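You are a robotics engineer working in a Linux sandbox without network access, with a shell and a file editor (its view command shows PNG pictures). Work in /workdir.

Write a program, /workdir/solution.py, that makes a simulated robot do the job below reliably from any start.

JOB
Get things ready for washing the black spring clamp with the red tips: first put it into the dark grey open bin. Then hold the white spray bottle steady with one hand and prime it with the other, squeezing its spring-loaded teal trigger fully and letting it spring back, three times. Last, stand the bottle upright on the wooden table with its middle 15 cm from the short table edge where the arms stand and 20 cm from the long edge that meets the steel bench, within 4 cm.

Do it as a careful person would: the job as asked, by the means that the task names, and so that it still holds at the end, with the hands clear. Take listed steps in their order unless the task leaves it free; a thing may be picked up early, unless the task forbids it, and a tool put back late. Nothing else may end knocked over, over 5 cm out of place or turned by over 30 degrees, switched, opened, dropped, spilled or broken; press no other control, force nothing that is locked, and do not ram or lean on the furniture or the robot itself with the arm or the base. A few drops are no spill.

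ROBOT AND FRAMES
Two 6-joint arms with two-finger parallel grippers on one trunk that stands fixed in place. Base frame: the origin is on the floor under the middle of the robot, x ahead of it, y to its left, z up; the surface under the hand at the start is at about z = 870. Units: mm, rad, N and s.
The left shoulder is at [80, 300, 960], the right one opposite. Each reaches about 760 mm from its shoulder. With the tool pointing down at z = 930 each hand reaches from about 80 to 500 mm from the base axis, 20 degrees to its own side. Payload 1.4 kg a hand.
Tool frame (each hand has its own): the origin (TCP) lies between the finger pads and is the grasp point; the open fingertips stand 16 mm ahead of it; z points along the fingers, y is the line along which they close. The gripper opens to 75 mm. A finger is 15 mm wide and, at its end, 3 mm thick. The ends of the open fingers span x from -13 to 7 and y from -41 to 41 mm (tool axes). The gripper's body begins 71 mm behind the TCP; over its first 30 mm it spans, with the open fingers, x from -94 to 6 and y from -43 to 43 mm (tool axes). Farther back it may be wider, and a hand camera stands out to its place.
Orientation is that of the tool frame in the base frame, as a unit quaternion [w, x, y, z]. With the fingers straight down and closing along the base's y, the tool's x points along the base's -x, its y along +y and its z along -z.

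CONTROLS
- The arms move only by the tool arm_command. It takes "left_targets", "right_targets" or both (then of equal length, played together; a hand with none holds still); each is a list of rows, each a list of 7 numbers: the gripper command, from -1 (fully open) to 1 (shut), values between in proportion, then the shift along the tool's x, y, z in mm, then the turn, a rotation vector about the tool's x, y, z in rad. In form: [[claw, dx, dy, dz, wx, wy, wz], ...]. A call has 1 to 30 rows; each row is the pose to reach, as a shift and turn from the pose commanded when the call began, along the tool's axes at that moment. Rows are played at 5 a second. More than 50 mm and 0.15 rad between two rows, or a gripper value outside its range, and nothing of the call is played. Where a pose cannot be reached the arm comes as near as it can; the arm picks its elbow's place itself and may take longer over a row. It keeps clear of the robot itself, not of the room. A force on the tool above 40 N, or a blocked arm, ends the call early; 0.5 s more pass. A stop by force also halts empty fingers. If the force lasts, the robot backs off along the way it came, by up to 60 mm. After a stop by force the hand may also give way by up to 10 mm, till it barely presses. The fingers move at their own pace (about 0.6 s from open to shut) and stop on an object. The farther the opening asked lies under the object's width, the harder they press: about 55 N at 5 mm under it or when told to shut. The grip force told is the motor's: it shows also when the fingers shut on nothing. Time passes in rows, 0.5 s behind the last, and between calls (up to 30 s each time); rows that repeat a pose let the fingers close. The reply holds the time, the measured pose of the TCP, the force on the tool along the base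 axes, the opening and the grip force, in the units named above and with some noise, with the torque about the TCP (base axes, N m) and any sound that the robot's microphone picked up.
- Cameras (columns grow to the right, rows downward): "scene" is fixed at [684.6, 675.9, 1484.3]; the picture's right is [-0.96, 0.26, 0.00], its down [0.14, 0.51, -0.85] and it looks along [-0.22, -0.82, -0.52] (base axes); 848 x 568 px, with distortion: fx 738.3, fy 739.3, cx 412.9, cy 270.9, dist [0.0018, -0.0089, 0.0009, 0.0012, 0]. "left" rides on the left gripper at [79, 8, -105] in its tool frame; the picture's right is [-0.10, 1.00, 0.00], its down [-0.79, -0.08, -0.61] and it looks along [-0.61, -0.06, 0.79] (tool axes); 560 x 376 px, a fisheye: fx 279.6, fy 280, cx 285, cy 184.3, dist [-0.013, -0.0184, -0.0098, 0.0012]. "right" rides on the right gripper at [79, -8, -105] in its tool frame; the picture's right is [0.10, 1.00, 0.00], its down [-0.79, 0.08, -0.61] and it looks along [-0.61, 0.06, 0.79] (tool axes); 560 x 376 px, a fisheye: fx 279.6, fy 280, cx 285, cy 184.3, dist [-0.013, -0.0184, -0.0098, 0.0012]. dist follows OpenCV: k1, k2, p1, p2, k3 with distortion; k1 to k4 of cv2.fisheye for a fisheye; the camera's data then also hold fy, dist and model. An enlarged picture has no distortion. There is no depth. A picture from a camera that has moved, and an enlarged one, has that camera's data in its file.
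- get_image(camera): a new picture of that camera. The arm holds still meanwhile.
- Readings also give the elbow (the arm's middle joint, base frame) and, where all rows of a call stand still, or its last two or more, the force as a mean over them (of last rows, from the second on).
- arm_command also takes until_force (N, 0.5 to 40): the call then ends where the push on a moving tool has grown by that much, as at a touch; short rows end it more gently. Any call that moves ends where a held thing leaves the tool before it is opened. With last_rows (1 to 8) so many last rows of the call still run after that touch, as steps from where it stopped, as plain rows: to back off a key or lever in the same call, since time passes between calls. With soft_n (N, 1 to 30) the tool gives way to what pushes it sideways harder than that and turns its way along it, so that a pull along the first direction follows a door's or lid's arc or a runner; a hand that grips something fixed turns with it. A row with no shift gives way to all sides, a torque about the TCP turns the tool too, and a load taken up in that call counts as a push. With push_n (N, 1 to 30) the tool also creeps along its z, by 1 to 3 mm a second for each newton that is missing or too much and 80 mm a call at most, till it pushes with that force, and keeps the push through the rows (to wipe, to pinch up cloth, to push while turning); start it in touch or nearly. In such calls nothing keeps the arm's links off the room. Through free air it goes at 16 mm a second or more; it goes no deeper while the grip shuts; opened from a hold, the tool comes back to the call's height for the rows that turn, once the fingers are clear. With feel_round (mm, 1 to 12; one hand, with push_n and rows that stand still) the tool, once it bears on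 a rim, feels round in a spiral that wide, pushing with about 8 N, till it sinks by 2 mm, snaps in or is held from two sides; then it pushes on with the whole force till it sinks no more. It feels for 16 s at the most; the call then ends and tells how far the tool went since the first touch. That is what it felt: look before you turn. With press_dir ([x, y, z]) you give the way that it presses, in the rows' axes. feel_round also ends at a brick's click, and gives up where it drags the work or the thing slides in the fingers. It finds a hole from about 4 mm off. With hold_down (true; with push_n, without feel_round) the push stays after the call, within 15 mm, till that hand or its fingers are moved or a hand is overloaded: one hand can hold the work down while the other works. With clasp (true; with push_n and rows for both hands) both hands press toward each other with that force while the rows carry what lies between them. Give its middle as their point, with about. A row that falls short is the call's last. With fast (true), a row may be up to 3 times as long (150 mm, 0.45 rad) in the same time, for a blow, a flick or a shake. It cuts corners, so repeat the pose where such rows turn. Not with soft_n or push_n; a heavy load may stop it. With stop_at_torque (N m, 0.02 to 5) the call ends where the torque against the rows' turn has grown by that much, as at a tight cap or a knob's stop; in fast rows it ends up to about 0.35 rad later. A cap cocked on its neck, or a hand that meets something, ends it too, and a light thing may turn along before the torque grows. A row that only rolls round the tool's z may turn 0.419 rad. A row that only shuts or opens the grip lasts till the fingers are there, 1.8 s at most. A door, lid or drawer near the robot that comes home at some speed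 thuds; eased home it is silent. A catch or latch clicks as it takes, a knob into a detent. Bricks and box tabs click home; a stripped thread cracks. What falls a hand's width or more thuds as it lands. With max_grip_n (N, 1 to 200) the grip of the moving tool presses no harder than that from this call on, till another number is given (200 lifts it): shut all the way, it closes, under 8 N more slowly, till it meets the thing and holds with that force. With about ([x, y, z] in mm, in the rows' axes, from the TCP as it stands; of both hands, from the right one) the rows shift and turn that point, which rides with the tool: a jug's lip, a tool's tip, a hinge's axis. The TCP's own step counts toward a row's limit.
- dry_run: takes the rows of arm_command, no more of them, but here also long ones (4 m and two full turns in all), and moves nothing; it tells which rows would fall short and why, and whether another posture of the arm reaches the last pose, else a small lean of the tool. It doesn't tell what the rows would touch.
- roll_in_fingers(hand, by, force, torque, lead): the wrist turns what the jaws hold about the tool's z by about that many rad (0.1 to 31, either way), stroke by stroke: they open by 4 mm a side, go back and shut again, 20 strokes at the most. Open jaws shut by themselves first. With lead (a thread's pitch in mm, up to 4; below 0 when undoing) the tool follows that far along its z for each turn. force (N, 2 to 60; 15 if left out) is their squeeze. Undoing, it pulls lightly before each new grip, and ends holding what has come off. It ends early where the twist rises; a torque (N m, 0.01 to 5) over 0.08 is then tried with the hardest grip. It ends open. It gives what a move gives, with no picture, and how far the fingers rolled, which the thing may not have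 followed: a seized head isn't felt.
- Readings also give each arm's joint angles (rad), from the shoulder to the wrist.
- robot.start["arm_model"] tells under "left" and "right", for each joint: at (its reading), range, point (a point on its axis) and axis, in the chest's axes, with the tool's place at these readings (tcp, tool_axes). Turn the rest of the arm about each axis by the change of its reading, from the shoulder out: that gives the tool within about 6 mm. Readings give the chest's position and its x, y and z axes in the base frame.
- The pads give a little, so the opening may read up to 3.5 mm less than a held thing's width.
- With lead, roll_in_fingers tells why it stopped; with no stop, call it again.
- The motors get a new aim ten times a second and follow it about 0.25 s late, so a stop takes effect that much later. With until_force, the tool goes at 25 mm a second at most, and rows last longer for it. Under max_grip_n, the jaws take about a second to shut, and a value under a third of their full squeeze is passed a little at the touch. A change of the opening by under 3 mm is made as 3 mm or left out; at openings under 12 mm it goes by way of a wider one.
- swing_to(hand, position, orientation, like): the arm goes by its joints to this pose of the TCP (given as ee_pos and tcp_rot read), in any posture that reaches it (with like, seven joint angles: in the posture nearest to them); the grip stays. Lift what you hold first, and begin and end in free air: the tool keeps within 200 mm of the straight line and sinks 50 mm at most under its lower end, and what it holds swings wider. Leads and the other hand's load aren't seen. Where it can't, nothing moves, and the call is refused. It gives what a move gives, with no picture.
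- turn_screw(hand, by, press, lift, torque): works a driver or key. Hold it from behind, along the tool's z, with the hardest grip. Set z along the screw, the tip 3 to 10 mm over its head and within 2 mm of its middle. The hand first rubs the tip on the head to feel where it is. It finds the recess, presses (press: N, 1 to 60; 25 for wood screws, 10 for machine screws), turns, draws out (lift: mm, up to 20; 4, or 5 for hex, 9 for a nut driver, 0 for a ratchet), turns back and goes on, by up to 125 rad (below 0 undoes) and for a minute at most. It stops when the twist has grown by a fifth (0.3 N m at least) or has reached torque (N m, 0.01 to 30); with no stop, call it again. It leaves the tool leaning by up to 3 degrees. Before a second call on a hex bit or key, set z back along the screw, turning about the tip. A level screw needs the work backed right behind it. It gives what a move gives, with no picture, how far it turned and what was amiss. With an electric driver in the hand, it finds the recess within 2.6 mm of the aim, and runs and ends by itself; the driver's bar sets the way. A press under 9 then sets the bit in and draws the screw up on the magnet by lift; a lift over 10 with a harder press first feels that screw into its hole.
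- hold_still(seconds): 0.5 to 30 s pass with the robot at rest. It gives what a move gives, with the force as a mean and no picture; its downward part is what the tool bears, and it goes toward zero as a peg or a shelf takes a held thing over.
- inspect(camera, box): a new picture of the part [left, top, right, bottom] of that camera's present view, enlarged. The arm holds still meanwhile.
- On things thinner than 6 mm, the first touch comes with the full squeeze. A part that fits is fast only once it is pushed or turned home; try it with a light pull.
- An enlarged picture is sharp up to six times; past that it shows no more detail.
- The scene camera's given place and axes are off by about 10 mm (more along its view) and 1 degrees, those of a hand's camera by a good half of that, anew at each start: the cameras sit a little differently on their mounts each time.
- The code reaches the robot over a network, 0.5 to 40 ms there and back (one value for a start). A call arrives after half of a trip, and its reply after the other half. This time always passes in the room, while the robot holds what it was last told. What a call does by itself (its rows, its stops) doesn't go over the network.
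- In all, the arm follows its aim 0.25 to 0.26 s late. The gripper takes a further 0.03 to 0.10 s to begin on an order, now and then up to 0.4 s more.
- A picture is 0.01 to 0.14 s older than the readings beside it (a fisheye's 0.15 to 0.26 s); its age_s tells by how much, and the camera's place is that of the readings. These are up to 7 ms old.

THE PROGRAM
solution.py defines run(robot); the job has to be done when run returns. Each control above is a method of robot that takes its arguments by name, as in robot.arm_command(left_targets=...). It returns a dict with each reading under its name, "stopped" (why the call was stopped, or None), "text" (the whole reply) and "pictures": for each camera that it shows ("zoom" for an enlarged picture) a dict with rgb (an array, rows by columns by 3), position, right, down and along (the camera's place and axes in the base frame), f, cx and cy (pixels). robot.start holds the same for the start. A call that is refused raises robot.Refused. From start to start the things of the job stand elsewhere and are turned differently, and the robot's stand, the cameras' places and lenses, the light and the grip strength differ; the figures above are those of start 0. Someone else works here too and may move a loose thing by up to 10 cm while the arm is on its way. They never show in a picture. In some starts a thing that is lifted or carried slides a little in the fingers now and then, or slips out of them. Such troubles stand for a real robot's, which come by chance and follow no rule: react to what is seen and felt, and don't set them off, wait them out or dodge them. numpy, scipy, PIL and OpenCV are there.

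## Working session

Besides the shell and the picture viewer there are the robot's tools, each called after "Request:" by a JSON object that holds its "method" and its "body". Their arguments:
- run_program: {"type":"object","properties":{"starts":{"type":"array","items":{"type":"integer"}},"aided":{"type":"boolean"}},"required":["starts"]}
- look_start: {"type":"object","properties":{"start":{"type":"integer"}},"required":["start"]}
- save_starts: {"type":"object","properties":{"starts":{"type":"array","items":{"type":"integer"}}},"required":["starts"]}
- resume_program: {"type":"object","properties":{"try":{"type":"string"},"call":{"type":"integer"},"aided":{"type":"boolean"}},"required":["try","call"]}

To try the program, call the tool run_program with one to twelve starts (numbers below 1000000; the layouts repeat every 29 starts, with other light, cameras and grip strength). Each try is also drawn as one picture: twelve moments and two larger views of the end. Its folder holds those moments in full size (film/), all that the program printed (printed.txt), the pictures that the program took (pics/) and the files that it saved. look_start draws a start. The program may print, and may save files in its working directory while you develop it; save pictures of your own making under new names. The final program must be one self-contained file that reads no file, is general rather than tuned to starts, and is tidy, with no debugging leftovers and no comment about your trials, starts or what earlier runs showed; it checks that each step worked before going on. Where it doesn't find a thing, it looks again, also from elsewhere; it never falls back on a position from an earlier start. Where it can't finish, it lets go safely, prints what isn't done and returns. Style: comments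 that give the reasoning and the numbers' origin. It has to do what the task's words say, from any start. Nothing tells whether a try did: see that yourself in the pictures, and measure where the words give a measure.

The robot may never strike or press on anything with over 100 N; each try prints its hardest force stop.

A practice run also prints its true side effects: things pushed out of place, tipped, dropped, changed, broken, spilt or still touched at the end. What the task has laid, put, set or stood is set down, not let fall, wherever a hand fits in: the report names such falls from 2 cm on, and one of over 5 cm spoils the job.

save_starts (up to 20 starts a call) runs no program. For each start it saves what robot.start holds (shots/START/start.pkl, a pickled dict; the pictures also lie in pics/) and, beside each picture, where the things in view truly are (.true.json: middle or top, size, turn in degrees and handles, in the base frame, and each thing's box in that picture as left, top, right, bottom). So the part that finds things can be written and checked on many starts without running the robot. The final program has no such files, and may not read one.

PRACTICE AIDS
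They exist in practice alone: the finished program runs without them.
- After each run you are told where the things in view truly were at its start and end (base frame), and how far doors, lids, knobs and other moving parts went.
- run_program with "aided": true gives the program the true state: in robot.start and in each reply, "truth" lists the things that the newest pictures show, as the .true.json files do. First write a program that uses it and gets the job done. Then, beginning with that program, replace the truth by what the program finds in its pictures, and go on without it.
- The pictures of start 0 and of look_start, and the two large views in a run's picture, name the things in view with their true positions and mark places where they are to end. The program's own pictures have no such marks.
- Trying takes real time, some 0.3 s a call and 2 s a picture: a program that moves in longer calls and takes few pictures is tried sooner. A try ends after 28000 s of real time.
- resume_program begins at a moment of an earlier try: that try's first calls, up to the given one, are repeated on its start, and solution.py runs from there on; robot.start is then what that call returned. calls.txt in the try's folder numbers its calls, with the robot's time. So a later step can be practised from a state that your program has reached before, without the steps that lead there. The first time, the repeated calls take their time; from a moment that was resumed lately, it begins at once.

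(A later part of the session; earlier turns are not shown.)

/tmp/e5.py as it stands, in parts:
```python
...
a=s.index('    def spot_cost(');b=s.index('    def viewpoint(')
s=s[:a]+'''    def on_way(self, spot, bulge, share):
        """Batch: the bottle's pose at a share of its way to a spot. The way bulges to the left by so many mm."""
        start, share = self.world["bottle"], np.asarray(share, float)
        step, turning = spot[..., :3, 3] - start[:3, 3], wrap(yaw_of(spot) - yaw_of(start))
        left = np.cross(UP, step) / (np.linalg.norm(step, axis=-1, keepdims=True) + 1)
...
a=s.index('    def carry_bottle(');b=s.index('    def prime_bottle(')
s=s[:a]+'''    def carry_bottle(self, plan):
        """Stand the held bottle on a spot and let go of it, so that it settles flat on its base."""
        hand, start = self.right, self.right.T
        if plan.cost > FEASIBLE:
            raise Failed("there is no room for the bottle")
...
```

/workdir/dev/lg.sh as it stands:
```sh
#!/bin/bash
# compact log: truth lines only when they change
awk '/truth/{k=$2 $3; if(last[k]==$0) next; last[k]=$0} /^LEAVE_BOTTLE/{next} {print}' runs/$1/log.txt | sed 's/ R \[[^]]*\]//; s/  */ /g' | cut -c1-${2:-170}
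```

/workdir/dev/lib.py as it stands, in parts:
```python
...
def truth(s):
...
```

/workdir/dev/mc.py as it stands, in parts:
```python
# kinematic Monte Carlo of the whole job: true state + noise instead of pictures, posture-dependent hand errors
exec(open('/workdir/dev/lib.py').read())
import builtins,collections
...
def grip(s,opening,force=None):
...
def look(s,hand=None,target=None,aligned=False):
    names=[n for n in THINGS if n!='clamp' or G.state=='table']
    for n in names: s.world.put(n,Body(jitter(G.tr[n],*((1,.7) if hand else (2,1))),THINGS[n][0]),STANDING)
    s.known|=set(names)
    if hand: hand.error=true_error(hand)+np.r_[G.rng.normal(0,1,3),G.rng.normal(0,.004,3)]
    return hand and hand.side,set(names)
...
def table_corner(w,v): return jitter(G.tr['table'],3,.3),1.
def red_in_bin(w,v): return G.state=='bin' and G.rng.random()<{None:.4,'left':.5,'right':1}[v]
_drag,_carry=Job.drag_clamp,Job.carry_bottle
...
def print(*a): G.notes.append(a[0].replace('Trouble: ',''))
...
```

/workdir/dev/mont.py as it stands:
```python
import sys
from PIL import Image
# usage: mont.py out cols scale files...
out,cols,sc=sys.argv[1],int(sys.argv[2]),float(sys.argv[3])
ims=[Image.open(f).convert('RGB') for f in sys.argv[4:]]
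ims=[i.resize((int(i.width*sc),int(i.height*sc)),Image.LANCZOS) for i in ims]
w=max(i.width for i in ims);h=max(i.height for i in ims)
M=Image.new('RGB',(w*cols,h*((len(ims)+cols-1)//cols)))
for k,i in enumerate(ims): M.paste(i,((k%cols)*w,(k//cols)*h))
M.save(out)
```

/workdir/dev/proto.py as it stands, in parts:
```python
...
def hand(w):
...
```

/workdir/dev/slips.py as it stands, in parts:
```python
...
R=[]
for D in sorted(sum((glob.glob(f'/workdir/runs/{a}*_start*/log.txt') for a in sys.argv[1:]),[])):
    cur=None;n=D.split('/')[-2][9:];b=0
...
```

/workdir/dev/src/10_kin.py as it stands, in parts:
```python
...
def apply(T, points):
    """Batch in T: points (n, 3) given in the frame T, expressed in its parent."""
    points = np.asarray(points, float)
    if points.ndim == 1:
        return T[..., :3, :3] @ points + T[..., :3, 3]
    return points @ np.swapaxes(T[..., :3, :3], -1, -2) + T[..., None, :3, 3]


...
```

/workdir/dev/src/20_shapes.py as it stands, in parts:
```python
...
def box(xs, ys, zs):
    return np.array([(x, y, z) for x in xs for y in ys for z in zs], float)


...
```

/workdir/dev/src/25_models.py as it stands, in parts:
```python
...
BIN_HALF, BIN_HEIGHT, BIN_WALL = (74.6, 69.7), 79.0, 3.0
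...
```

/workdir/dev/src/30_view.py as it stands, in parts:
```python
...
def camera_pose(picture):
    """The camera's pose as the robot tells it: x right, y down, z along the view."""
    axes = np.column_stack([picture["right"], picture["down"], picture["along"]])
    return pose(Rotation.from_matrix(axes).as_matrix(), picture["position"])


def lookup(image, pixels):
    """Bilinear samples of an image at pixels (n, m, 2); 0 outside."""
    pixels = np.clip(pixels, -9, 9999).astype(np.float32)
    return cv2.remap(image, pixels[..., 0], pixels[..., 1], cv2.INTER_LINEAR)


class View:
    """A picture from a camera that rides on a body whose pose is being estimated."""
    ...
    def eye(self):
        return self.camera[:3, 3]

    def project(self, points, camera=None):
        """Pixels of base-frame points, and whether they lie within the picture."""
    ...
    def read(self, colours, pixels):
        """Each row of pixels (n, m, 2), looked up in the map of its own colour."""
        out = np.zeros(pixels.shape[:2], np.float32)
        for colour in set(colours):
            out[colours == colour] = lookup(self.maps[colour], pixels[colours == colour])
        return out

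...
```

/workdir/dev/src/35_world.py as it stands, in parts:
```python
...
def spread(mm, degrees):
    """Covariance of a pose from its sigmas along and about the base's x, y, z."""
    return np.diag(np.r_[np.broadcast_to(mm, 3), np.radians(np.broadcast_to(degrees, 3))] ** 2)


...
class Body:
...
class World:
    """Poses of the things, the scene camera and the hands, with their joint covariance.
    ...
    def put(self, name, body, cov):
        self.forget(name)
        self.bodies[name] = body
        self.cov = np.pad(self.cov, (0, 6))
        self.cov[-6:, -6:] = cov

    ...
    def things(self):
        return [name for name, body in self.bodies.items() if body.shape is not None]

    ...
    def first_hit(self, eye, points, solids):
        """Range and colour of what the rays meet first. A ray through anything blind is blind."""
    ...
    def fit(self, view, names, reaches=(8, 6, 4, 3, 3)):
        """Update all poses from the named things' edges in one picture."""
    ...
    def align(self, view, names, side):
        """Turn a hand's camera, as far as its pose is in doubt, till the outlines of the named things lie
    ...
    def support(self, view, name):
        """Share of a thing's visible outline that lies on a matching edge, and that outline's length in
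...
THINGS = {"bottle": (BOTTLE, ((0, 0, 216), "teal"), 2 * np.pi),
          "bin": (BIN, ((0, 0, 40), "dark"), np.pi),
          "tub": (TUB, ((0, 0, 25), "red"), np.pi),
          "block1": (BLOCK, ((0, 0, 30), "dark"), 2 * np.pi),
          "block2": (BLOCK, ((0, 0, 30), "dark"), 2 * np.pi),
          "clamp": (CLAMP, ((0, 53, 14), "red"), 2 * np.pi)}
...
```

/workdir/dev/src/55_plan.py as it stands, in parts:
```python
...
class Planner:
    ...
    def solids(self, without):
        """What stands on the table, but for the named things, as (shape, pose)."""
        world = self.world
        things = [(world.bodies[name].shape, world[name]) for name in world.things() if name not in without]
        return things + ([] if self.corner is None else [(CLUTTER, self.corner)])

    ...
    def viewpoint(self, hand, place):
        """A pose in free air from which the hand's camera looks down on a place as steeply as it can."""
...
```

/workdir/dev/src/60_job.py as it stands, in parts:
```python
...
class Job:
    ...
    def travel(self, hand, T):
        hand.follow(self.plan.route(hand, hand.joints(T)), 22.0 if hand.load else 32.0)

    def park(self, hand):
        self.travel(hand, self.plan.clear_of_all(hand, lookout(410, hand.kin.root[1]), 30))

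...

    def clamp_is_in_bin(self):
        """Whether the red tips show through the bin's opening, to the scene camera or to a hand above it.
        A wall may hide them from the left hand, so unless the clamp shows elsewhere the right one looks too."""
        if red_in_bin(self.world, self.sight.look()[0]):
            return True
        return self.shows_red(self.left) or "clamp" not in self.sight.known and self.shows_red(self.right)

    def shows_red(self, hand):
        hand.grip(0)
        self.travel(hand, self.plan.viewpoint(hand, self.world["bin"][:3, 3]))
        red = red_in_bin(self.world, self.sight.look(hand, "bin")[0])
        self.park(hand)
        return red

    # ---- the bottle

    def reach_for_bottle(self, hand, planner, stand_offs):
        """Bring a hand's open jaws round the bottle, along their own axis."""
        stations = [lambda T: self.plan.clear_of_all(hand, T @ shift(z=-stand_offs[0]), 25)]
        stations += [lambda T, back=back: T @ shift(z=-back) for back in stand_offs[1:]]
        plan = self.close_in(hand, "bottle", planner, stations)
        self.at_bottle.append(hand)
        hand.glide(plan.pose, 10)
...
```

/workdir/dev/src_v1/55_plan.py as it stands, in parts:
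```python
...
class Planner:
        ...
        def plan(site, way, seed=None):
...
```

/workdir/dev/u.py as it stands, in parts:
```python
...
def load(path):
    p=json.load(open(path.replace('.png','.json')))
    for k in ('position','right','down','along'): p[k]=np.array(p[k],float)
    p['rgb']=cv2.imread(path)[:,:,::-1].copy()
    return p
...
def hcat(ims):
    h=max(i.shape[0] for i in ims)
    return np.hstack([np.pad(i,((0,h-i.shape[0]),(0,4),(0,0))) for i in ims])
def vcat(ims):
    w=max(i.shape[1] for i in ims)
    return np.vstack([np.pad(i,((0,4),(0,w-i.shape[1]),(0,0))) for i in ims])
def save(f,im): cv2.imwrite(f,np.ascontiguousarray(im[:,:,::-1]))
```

Request:
{"method": "run_program", "body": {"starts": [151,152,141]}}

```text
start 151: the program ran to its end; ended at 832 s after 302 calls; force stops 0; side effects: none; picture: runs/049_start151/film.png
truly, at the start (base frame, mm): spring clamp middle [749.0, 220.0, 879.0], turned 80.0 degrees; parts bin middle [705.0, 44.0, 910.0], turned 99.0 degrees; spray bottle middle [668.0, -120.0, 1005.0], turned 0.0 degrees; spray bottle trigger middle [631.0, -120.0, 1095.0], turned to -0.0 degrees (shut 0.0, open 20.0); work table middle [2000.0, 140.0, 435.0], turned 0.0 degrees; hold-down block middle [618.0, 225.0, 900.0], turned 10.0 degrees; routing jig middle [570.0, 555.0, 895.0], turned -2.0 degrees; hold-down block middle [808.0, 310.0, 900.0], turned 170.0 degrees; hex key middle [819.0, -336.0, 872.0], turned 0.0 degrees; wood screw middle [812.0, -235.0, 873.0], turned 30.0 degrees; hex nut middle [820.0, -270.0, 874.0], turned 20.0 degrees; hex nut middle [817.0, -200.0, 874.0], turned 0.0 degrees; wood screw middle [825.0, -360.0, 873.0], turned 4.0 degrees
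truly, at the end (base frame, mm): spring clamp middle [710.0, 28.0, 883.0], turned 101.0 degrees; parts bin middle [708.0, 45.0, 910.0], turned 99.0 degrees; spray bottle middle [668.0, -120.0, 1005.0], turned 0.0 degrees; spray bottle trigger middle [631.0, -120.0, 1095.0], turned to -0.0 degrees (shut 0.0, open 20.0); work table middle [2000.0, 140.0, 435.0], turned 0.0 degrees; hold-down block middle [618.0, 225.0, 900.0], turned 10.0 degrees; routing jig middle [570.0, 555.0, 895.0], turned -2.0 degrees; hold-down block middle [808.0, 310.0, 900.0], turned 170.0 degrees; hex key middle [819.0, -336.0, 872.0], turned 0.0 degrees; wood screw middle [812.0, -235.0, 873.0], turned 30.0 degrees; hex nut middle [820.0, -270.0, 874.0], turned 20.0 degrees; hex nut middle [817.0, -200.0, 874.0], turned 0.0 degrees
truly, parts that move: spray bottle trigger turns from 0 (shut) to 20 (open) degrees: -0 at the start, -0 to -0 on the way, -0 at the end
Trouble: the clamp does not show in the bin.
Trouble: the clamp is nowhere to be seen.
Trouble: the clamp is nowhere to be seen.
Trouble: the clamp is nowhere to be seen.
Trouble: the clamp is nowhere to be seen.
Trouble: the clamp is nowhere to be seen.
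Trouble: the left hand cannot get at the clamp.
Trouble: the clamp is nowhere to be seen.
Trouble: the clamp is nowhere to be seen.
Trouble: the left hand cannot get at the clamp.
Not done: putting the clamp into the bin; priming the bottle; standing the bottle in its place.

start 152: the program ran to its end; ended at 701 s after 212 calls; force stops 0; side effects: none; picture: runs/049_start152/film.png
truly, at the start (base frame, mm): spring clamp middle [747.0, 220.0, 879.0], turned 80.0 degrees; parts bin middle [699.0, 10.0, 910.0], turned -2.0 degrees; spray bottle middle [668.0, -120.0, 1005.0], turned 0.0 degrees; spray bottle trigger middle [631.0, -120.0, 1095.0], turned to -0.0 degrees (shut 0.0, open 20.0); work table middle [2000.0, 140.0, 435.0], turned 0.0 degrees; hold-down block middle [616.0, 225.0, 900.0], turned 10.0 degrees; routing jig middle [570.0, 555.0, 895.0], turned -2.0 degrees; hold-down block middle [806.0, 310.0, 900.0], turned 170.0 degrees; hex key middle [819.0, -336.0, 872.0], turned 0.0 degrees; wood screw middle [812.0, -235.0, 873.0], turned 30.0 degrees; hex nut middle [820.0, -270.0, 874.0], turned 20.0 degrees; hex nut middle [817.0, -200.0, 874.0], turned 0.0 degrees; wood screw middle [825.0, -360.0, 873.0], turned 4.0 degrees
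truly, at the end (base frame, mm): spring clamp middle [696.0, -4.0, 883.0], turned 92.0 degrees; parts bin middle [703.0, 9.0, 910.0], turned -2.0 degrees; spray bottle middle [668.0, -120.0, 1005.0], turned 0.0 degrees; spray bottle trigger middle [631.0, -120.0, 1095.0], turned to -0.0 degrees (shut 0.0, open 20.0); work table middle [2000.0, 140.0, 435.0], turned 0.0 degrees; hold-down block middle [616.0, 225.0, 900.0], turned 10.0 degrees; routing jig middle [570.0, 555.0, 895.0], turned -2.0 degrees; hold-down block middle [806.0, 310.0, 900.0], turned 170.0 degrees; hex key middle [819.0, -336.0, 872.0], turned 0.0 degrees; wood screw middle [812.0, -235.0, 873.0], turned 30.0 degrees; hex nut middle [820.0, -270.0, 874.0], turned 20.0 degrees; wood screw middle [825.0, -360.0, 873.0], turned 4.0 degrees
truly, parts that move: spray bottle trigger turns from 0 (shut) to 20 (open) degrees: -0 at the start, -0 to -0 on the way, -0 at the end
Trouble: the clamp has come down on the bin's rim.
Trouble: the clamp does not show in the bin.
Trouble: the clamp is nowhere to be seen.
Trouble: the clamp is nowhere to be seen.
Trouble: the left hand cannot get at the clamp.
Trouble: the left hand cannot get at the clamp.
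Trouble: the left hand cannot get at the clamp.
Trouble: the left hand cannot get at the clamp.
Trouble: the left hand cannot get at the clamp.
Trouble: the left hand cannot get at the clamp.
Not done: putting the clamp into the bin; priming the bottle; standing the bottle in its place.

start 141: the program ran to its end; ended at 245 s after 101 calls; force stops 0; side effects: none; picture: runs/049_start141/film.png
truly, at the start (base frame, mm): spring clamp middle [691.0, 274.0, 879.0], turned 80.0 degrees; parts bin middle [723.0, 48.0, 910.0], turned 52.0 degrees; spray bottle middle [668.0, -120.0, 1005.0], turned 0.0 degrees; spray bottle trigger middle [631.0, -120.0, 1095.0], turned to -0.0 degrees (shut 0.0, open 20.0); work table middle [2000.0, 140.0, 435.0], turned 0.0 degrees; hold-down block middle [560.0, 279.0, 900.0], turned 10.0 degrees; routing jig middle [570.0, 555.0, 895.0], turned -2.0 degrees; hold-down block middle [750.0, 364.0, 900.0], turned 170.0 degrees; parts tub middle [795.0, 254.0, 895.0], turned 3.0 degrees; hex key middle [819.0, -336.0, 872.0], turned 0.0 degrees; wood screw middle [812.0, -235.0, 873.0], turned 30.0 degrees; hex nut middle [820.0, -270.0, 874.0], turned 20.0 degrees; hex nut middle [817.0, -200.0, 874.0], turned 0.0 degrees; wood screw middle [825.0, -360.0, 873.0], turned 4.0 degrees
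truly, at the end (base frame, mm): spring clamp middle [715.0, 42.0, 883.0], turned 46.0 degrees; parts bin middle [724.0, 47.0, 910.0], turned 52.0 degrees; spray bottle middle [601.0, -197.0, 1005.0], turned 2.0 degrees; spray bottle trigger middle [564.0, -198.0, 1095.0], turned to -0.0 degrees (shut 0.0, open 20.0); work table middle [2000.0, 140.0, 435.0], turned 0.0 degrees; hold-down block middle [560.0, 279.0, 900.0], turned 10.0 degrees; routing jig middle [570.0, 555.0, 895.0], turned -2.0 degrees; hold-down block middle [750.0, 364.0, 900.0], turned 170.0 degrees; parts tub middle [800.0, 252.0, 895.0], turned 0.0 degrees; hex key middle [819.0, -336.0, 872.0], turned 0.0 degrees; wood screw middle [812.0, -235.0, 873.0], turned 30.0 degrees; hex nut middle [820.0, -270.0, 874.0], turned 20.0 degrees; hex nut middle [817.0, -200.0, 874.0], turned 0.0 degrees
truly, parts that move: spray bottle trigger turns from 0 (shut) to 20 (open) degrees: -0 at the start, -0 to 20 on the way, -0 at the end
Done: the clamp is in the bin, and the bottle is primed and stands in its place.
```

```bash
cd /workdir; for s in 151 152 141; do echo == $s; dev/lg.sh 049_start$s 170 | grep -A400 "CLAMP_IS_IN_BIN" | grep -E "^ red|NEW clamp|look .* (left|right) bin|>>>" | awk '/^ red/{printf " =>%s\n",$2;next} {printf "%s | ",substr($0,1,60)}' | head -14; done; dev/lg.sh 049_start152 200 | grep -B22 -A3 "come down on the bin" | cut -c1-170
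```

```text
== 151
 =>False
 look 14 left bin bo 84/300 bi 98/369 err [ 7.8 -3.6 -14.1]  |  =>True
 look 15 right bin bo 97/63 bi 75/482 tu 90/77 bl 100/56 bl  |  =>False
>>> Trouble: the clamp does not show in the bin. |  =>False
 look 19 left bin bo 85/264 bi 97/378 err [ 9.8 -1.2 -13. ]  |  =>True
 look 20 right bin bo 92/49 bi 74/461 tu 97/116 bl 100/42 bl |  =>False
>>> Trouble: the clamp is nowhere to be seen. |  =>False
 look 29 left bin bo 86/313 bi 98/379 err [ 9.8 1.2 -13.4] [ |  =>True
 look 30 right bin bo 65/124 bi 97/538 tu 99/113 err [ 11.5  |  =>False
>>> Trouble: the clamp is nowhere to be seen. |  =>False
 look 39 left bin bo 84/320 bi 98/380 err [ 9.6 0.2 -13.4] [ |  =>True
 look 40 right bin bi 95/498 tu 98/128 bl 100/74 bl 100/45 e |  =>False
>>> Trouble: the clamp is nowhere to be seen. |  =>False
 look 49 left bin bo 83/247 bi 98/382 err [ 10.5 0.7 -13.8]  |  =>True
== 152
 =>False
 look 22 left bin bo 81/237 bi 95/453 err [-3.3 11. 5.5] [-0 |  =>True
 look 23 right bin bo 96/48 bi 82/484 tu 96/113 bl 100/29 er |  =>False
>>> Trouble: the clamp does not show in the bin. |  =>False
 look 27 left bin bo 84/322 bi 96/364 err [-2.2 13.8 5.6] [- |  =>True
 look 28 right bin bo 78/40 bi 77/483 tu 99/108 bl 100/30 er |  =>False
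>>> Trouble: the clamp is nowhere to be seen. |  =>False
 look 37 left bin bo 66/117 bi 91/411 tu 99/144 bl 99/111 bl |  =>False
 look 38 right bin bo? 79/24 bi 77/436 tu 99/131 bl 100/32 e |  =>False
>>> Trouble: the clamp is nowhere to be seen. |  =>False
 look 47 left bin bo 76/131 bi 62/458 err [-5.6 12.4 8.1] [- |  =>True
 look 48 right bin bo 100/43 bi 84/472 tu 98/123 bl 100/40 e |  =>False
 NEW clamp [651 9 870|170 -0 0] | >>> Trouble: the left hand cannot get at the clamp. |  =>False
 look 57 left bin bo 76/170 bi 91/474 cl? 80/10 err [-4.8 16 |  =>True
== 141
 =>False
 look 15 left bin bo 58/140 bi 82/423 err [ 8.3 -4.7 -6.2] [ |  =>False
 look 16 right bin bo? 18/17 bi 95/393 tu 97/126 bl? 80/10 b |  =>True
>>> Done: the clamp is in the bin, and the bottle is primed  |  pinch 16 [718 249 887|168 52 -175] (3, -1) [-7. -3. 38.]
 l #15 move 10 [722 248 915|167 54 -175] miss [ 0.3 -0.6 0.1] [-0.2 -0.1 -0.2] F [ 6. 0. -0.] w 69.1
 l #16 move 6 [721 249 909|167 54 -176] miss [ 0.1 -0.2 -0. ] [ 0.4 -0.1 0.1] F [ 2. 0. -1.] w 69.1
 l #17 move 21 [720 249 888|167 52 -176] miss [0.8 0. 1.3] [ 0.2 -0.2 0.1] F [-1. 0. 2.] w 69.1
 look 6 left clamp tu 91/53 bl 93/29 bl 93/79 cl 94/80 err [-2.4 20.3 3.8] [-1.1 -2.2 0.5] [743 239 870|81 -0 -0]
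PINCH_CLAMP
 l #19 grip [ 0. 40.] w 42.2 gf 37.2 shift [-0.4 0.3 -2.9] [-0.1 -0.1 -0.2]
 l #20 move 73 [720 249 957|165 58 -178] miss [-2.9 -0.2 2.2] [0.1 0.6 0.1] F [ 6. -0. -0.] w 42.2
LAY_CLAMP
 load 7 - [-0.4 -0.3 1.2] [-0.3 -1.1 -1.2] w 42.2 [747 244 947|80 -1 -7]
 release 4 fall 64 [676 33 944|179 64 -175] [ 1. 8. 50.] [16. 25. -2.]
 l #22 move 262 [567 47 994|-177 66 -171] miss [-0.3 0.3 1. ] [-0.3 -0.3 0.5] F [-2. 2. 1.] w 42.2
 load 8 - [-0.1 -0.1 -0. ] [-0.2 -0.1 -0.8] w 42.2 [596 46 988|90 3 -15]
 look 9 left bin bo 63/244 bi 89/296 tu 99/167 bl 100/34 bl 100/59 err [-2. 13.8 4.1] [-1.7 -1.9 0.2] [702 25 870|-2 0 -0]
 release 3 fall 64 [677 33 944|177 65 -176] [ 1. 8. 50.] [16. 25. -2.]
 l #25 move 80 [637 39 996|179 66 -174] miss [0.1 0.5 2.1] [-0. -0.3 -0.2] F [-6. 3. -2.] w 42.2
 load 10 - [-0.2 -0.1 0. ] [-0.6 0.1 0.2] w 42.2 [665 38 990|89 3 -15]
 look 11 left bin bo 69/304 bi 89/219 tu 99/201 bl 94/55 err [-2.7 12.4 4.7] [-1.6 -1.7 -0.1] [702 24 870|-4 0 -0]
 release 9 fall 55 [676 36 938|177 57 -172] [ 0. 9. 48.] [11. 32. -5.]
 l #28 move 46 [673 37 1024|-177 64 -165] miss [-0.8 -0.1 0.4] [-0.1 0. 0.1] F [-4. 1. -1.] w 42.2
 l #29 move 68 [680 35 956|179 59 -170] miss [ 4.2 -1.3 17.4] [-1.3 -2. -0.2] F [-0. 0. 2.] w 42.2
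 look 12 left bin bo 75/228 bi 92/217 tu 99/153 bl 94/43 err [-1.1 14.7 3.2] [-1.5 -2. -0.3] [701 27 870|-2 0 0]
>>> Trouble: the clamp has come down on the bin's rim.
RECOVER
 l #31 grip [ 0. 40.] w 42.2 gf 36.7 shift [ 0. 0.1 -0.2] [0. 0. 0.]
 l #32 move 41 [678 40 996|-179 62 -167] miss [-2.3 1.8 -4.4] [0.6 1.2 0.1] F [ 6. -4. 1.] w 42.2
```

```bash
cd /workdir; python3 dev/mont.py /tmp/a.png 3 0.6 runs/049_start141/ov15.jpg runs/049_start141/ov16.jpg runs/049_start152/ov37.jpg runs/049_start152/ov22.jpg runs/049_start152/ov23.jpg runs/049_start151/ov15.jpg
```

```text
(no output)
```

View /tmp/a.png

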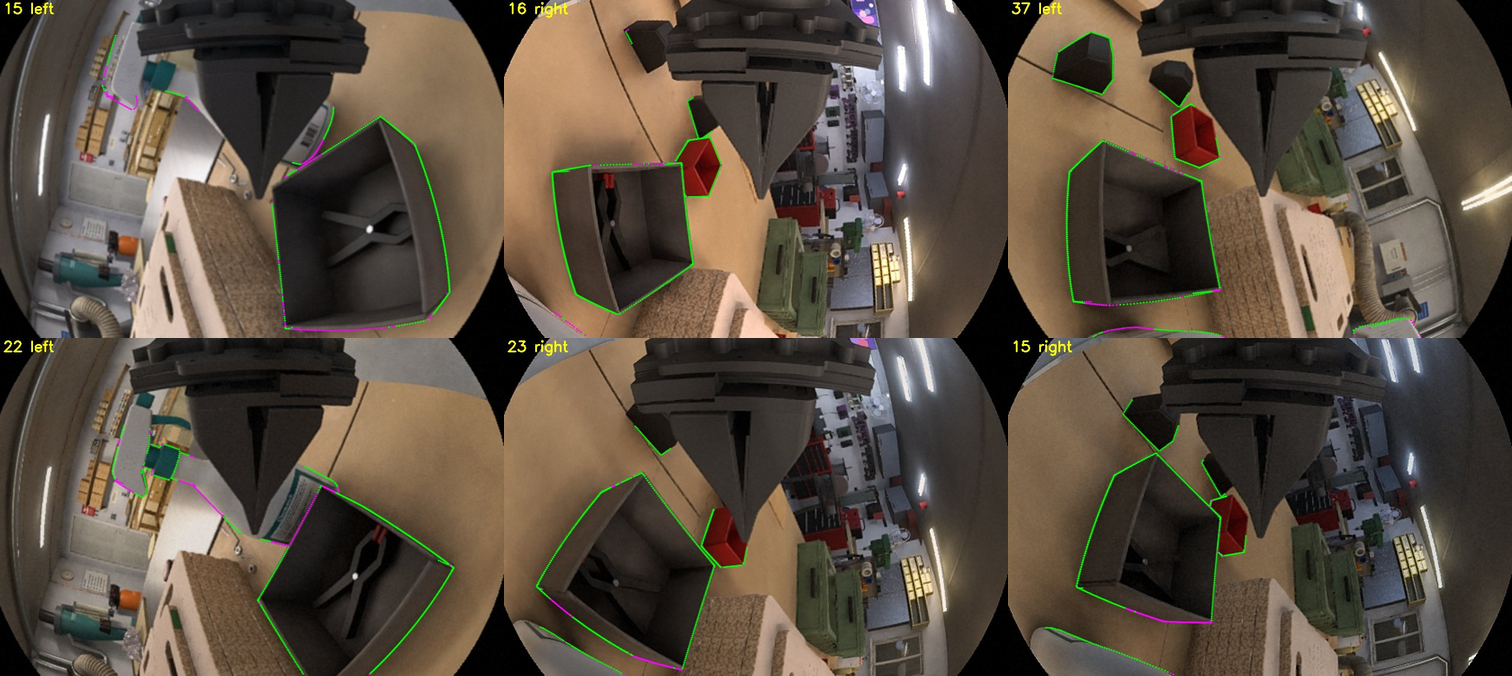

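```bash
cd /workdir; export OMP_NUM_THREADS=1
cat > dev/mk_bins.py <<'EOF'
# rectified bin openings from saved runs: (run, look, camera, clamp inside?, rgb, red, seen)
exec(open('/workdir/dev/lib.py').read())
import re,os
out=[]
for D in sorted(glob.glob('/workdir/runs/04[2-9]_start*')+glob.glob('/workdir/runs/03[7-9]_start*'))[int(sys.argv[1])::2]:
    if not os.path.exists(D+'/log.txt'): continue
    s=int(D.split('start')[1]);pics=[f for f in sorted(glob.glob(D+'/pics/*.png')) if '/000_' not in f]
    inside=False;picked=False;todo=[];check=False;binT=truth(s)['bin'];moved=False
    for l in open(D+'/log.txt'):
        if l.startswith('LET_GO'): inside=True
        if l.startswith('PINCH_CLAMP'): picked=True
        if l.startswith('CLAMP_IS_IN'): check=True
        if l.startswith(('PRIME','RECOVER','PICK','LAY')): check=False
        m=re.match(r'\s+NEW bin \[\s*(\d+) (-?\d+)',l)
        if m and np.hypot(int(m[1])-binT[0,3],int(m[2])-binT[1,3])>40: moved=True
        m=re.match(r' look (\d+) (\w+) (\w+)',l)
        if m and not moved and (check and (m[2]=='scene' or m[3]=='bin') or not picked and m[3]=='None') and len(todo)<12: todo.append((int(m[1]),m[2],inside if (inside or not picked) else None))
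    for n,cam,ins in todo:
        f=pics[n-1]
        if cam not in f: continue
        p=load(f);W=World();tr=truth(s)
        W.put('cam',Body(camera_pose(p)),spread(10,1) if cam=='scene' else spread(10,3))
        for k in('bottle','bin','tub','block1','block2'): W.put(k,Body(tr[k],THINGS[k][0]),spread((3,3,.2),(.1,.1,2)))
        v=View(p,W.bodies['cam'],np.eye(4))
        if cam!='scene': W.align(v,W.things(),'cam')
        W.fit(v,W.things(),(12,9,6,4,3,3));sup=W.support(v,'bin')
        xs,ys=[np.arange(BIN_WALL+3-h,h-BIN_WALL-3,1.5) for h in BIN_HALF]
        px,seen=v.project(apply(W['bin'],box(xs,ys,[BIN_HEIGHT])).reshape(len(xs),-1,3))
        out.append((D[-12:],n,cam,ins,sup,lookup(v.rgb,px),lookup(v.maps['red'],px),seen))
pickle.dump(out,open(f'/tmp/bins{sys.argv[1]}.pkl','wb'));print(len(out))
EOF
python3 dev/mk_bins.py 0 & python3 dev/mk_bins.py 1; wait
cat > dev/t_pivot.py <<'EOF'
exec(open('/workdir/dev/lib.py').read())
B=sum((pickle.load(open(f'/tmp/bins{i}.pkl','rb')) for i in(0,1)),[])
ring=np.uint8(abs(np.hypot(*np.mgrid[-7:8,-7:8])-6)<.8)
def spot(rgb,seen):
    g=np.where(seen,rgb[...,1],255).astype(np.float32)
    r=(g+10)/(cv2.dilate(g,ring,borderValue=255)+10)
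    return r.max()
import collections
G=collections.defaultdict(list)
for D,n,cam,ins,sup,rgb,red,seen in B:
    if sup[0]<.5: continue
    G['scene' if cam=='scene' else 'hand',ins].append((round(float(spot(rgb,seen)),2),bool(((red>.5)&seen).sum()*2.25>30),D,n,rgb))
for k,v in G.items():
    v.sort(key=lambda e:e[0]);print(k,len(v),'red',sum(e[1] for e in v),'spot',np.percentile([e[0] for e in v],[0,5,25,50,75,95,100]).round(2),'\n   no red:',[e[0] for e in v if not e[1]][-25:] if k[1] is not False else [e[:4] for e in v[-3:]])
ims=[e[4] for e in G['hand',True][:8]]+[e[4] for e in G['hand',False][-4:]]+[e[4] for e in G['scene',False][-4:]]
save('/tmp/a.png',vcat([hcat([cv2.resize((255*(i/255)**.7).astype(np.uint8),None,fx=1.6,fy=1.6) for i in ims[k:k+8]]) for k in(0,8)]))
EOF
python3 dev/t_pivot.py
```

```text
136
150
('scene', False) 65 red 0 spot [1.   1.01 1.02 1.03 1.04 1.09 1.1 ] 
   no red: [(1.09, False, '049_start151', 1), (1.1, False, '046_start127', 6), (1.1, False, '046_start127', 7)]
('hand', False) 110 red 0 spot [1.   1.01 1.01 1.02 1.04 1.06 1.08] 
   no red: [(1.06, False, '046_start130', 3), (1.07, False, '/037_start18', 3), (1.08, False, '/038_start33', 3)]
('scene', True) 52 red 20 spot [1.01 1.03 1.54 2.04 2.99 3.45 3.99] 
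   no red: [1.06, 1.06, 1.08, 1.09, 1.13, 1.67, 1.74, 1.77, 1.81, 1.88, 1.92, 1.96, 2.07, 2.12, 2.2, 2.77, 3.01, 3.03, 3.04, 3.06, 3.15, 3.25, 3.28, 3.39, 3.42]
('hand', True) 37 red 31 spot [1.69 1.98 2.94 3.31 3.56 3.82 3.91] 
   no red: [1.87, 2.01, 2.04, 2.21, 2.38, 3.27]
('scene', None) 6 red 0 spot [1.02 1.02 1.02 1.03 1.03 1.04 1.05] 
   no red: [1.02, 1.02, 1.03, 1.03, 1.03, 1.05]
('hand', None) 7 red 1 spot [1.02 1.02 1.04 1.04 1.05 2.6  3.26] 
   no red: [1.02, 1.03, 1.04, 1.04, 1.05, 1.05]
```

View /tmp/a.png

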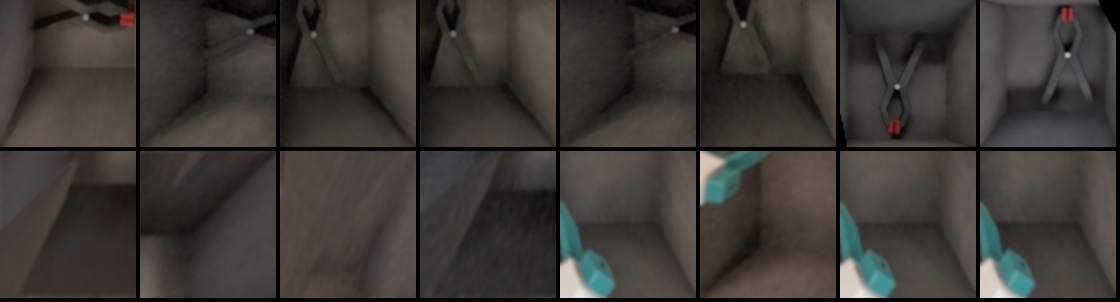

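```bash
cd /workdir; export OMP_NUM_THREADS=1; cat > /tmp/e.py <<'EOF'
exec(open('/workdir/dev/ed.py').read())
s=open('/workdir/dev/src/36_table.py').read()
s=s[:s.index('def red_in_bin')]+'''def clamp_shows(world, view):
    """Whether the clamp shows through the bin's opening. It is as dark as the bin, but for its red tips
    (15 by 16 mm), which a wall may hide, and its steel pivot: a dot twice as bright as anything 9 mm round it."""
    cell = 1.5
    xs, ys = (np.arange(BIN_WALL + 3 - half, half - BIN_WALL - 3, cell) for half in BIN_HALF)
    opening = apply(world["bin"], box(xs, ys, [BIN_HEIGHT]))
    pixels, seen = view.project(opening)
    seen &= world.first_hit(view.eye, opening, world.solids())[0] > 1
    pixels, seen = pixels.reshape(len(xs), -1, 2), seen.reshape(len(xs), -1)
    light = np.where(seen, lookup(view.rgb[..., 1], pixels), np.float32(255)) + 10
    ring = np.uint8(abs(np.hypot(*np.mgrid[-7:8, -7:8]) - 9 / cell) < 0.8)
    pivot = seen & (light > 1.5 * cv2.dilate(light, ring, borderValue=255))
    tips = seen & (lookup(view.maps["red"], pixels) > 0.5)
    return pivot.any() or tips.sum() * cell ** 2 > 30
'''
open('/workdir/dev/src/36_table.py','w').write(s)
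s=open('/workdir/dev/src/60_job.py').read()
a,b=s.index('    def clamp_is_in_bin'),s.index('    # ---- the bottle')
s=s[:a]+'''    def clamp_is_in_bin(self):
        """Ask the scene camera, then the left hand, and unless the clamp shows elsewhere the right one too."""
        return (clamp_shows(self.world, self.sight.look()[0]) or self.look_into_bin(self.left)
                or "clamp" not in self.sight.known and self.look_into_bin(self.right))

    def look_into_bin(self, hand):
        hand.grip(0)
        self.travel(hand, self.plan.viewpoint(hand, self.world["bin"][:3, 3]))
        there = clamp_shows(self.world, self.sight.look(hand, "bin")[0])
        self.park(hand)
        return there

'''+s[b:]
open('/workdir/dev/src/60_job.py','w').write(s)
EOF
python3 /tmp/e.py; sed -i 's/red_in_bin/clamp_shows/g' dev/x_debug.py dev/mc.py
# check the function itself on saved pictures
sed -e "s/^        xs,ys=.*/        out.append(('scene' if cam=='scene' else 'hand',ins,bool(clamp_shows(W,v)))) if sup[0]>.5 else 0/" -e '/^        px,seen=/d' -e '/^        out.append((D/d' -e "s/^pickle.dump.*/import collections;print(sorted(collections.Counter(map(str,out)).items()))/" dev/mk_bins.py > /tmp/t_bins.py; python3 /tmp/t_bins.py 0 & python3 /tmp/t_bins.py 1; wait; dev/build.sh
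```

```text
[("('hand', False, False)", 54), ("('hand', None, False)", 2), ("('hand', None, True)", 1), ("('hand', True, True)", 20), ("('scene', False, False)", 27), ("('scene', None, False)", 2), ("('scene', True, False)", 6), ("('scene', True, True)", 19)]
[("('hand', False, False)", 56), ("('hand', None, False)", 4), ("('hand', True, True)", 17), ("('scene', False, False)", 38), ("('scene', None, False)", 4), ("('scene', True, False)", 6), ("('scene', True, True)", 21)]
built
```

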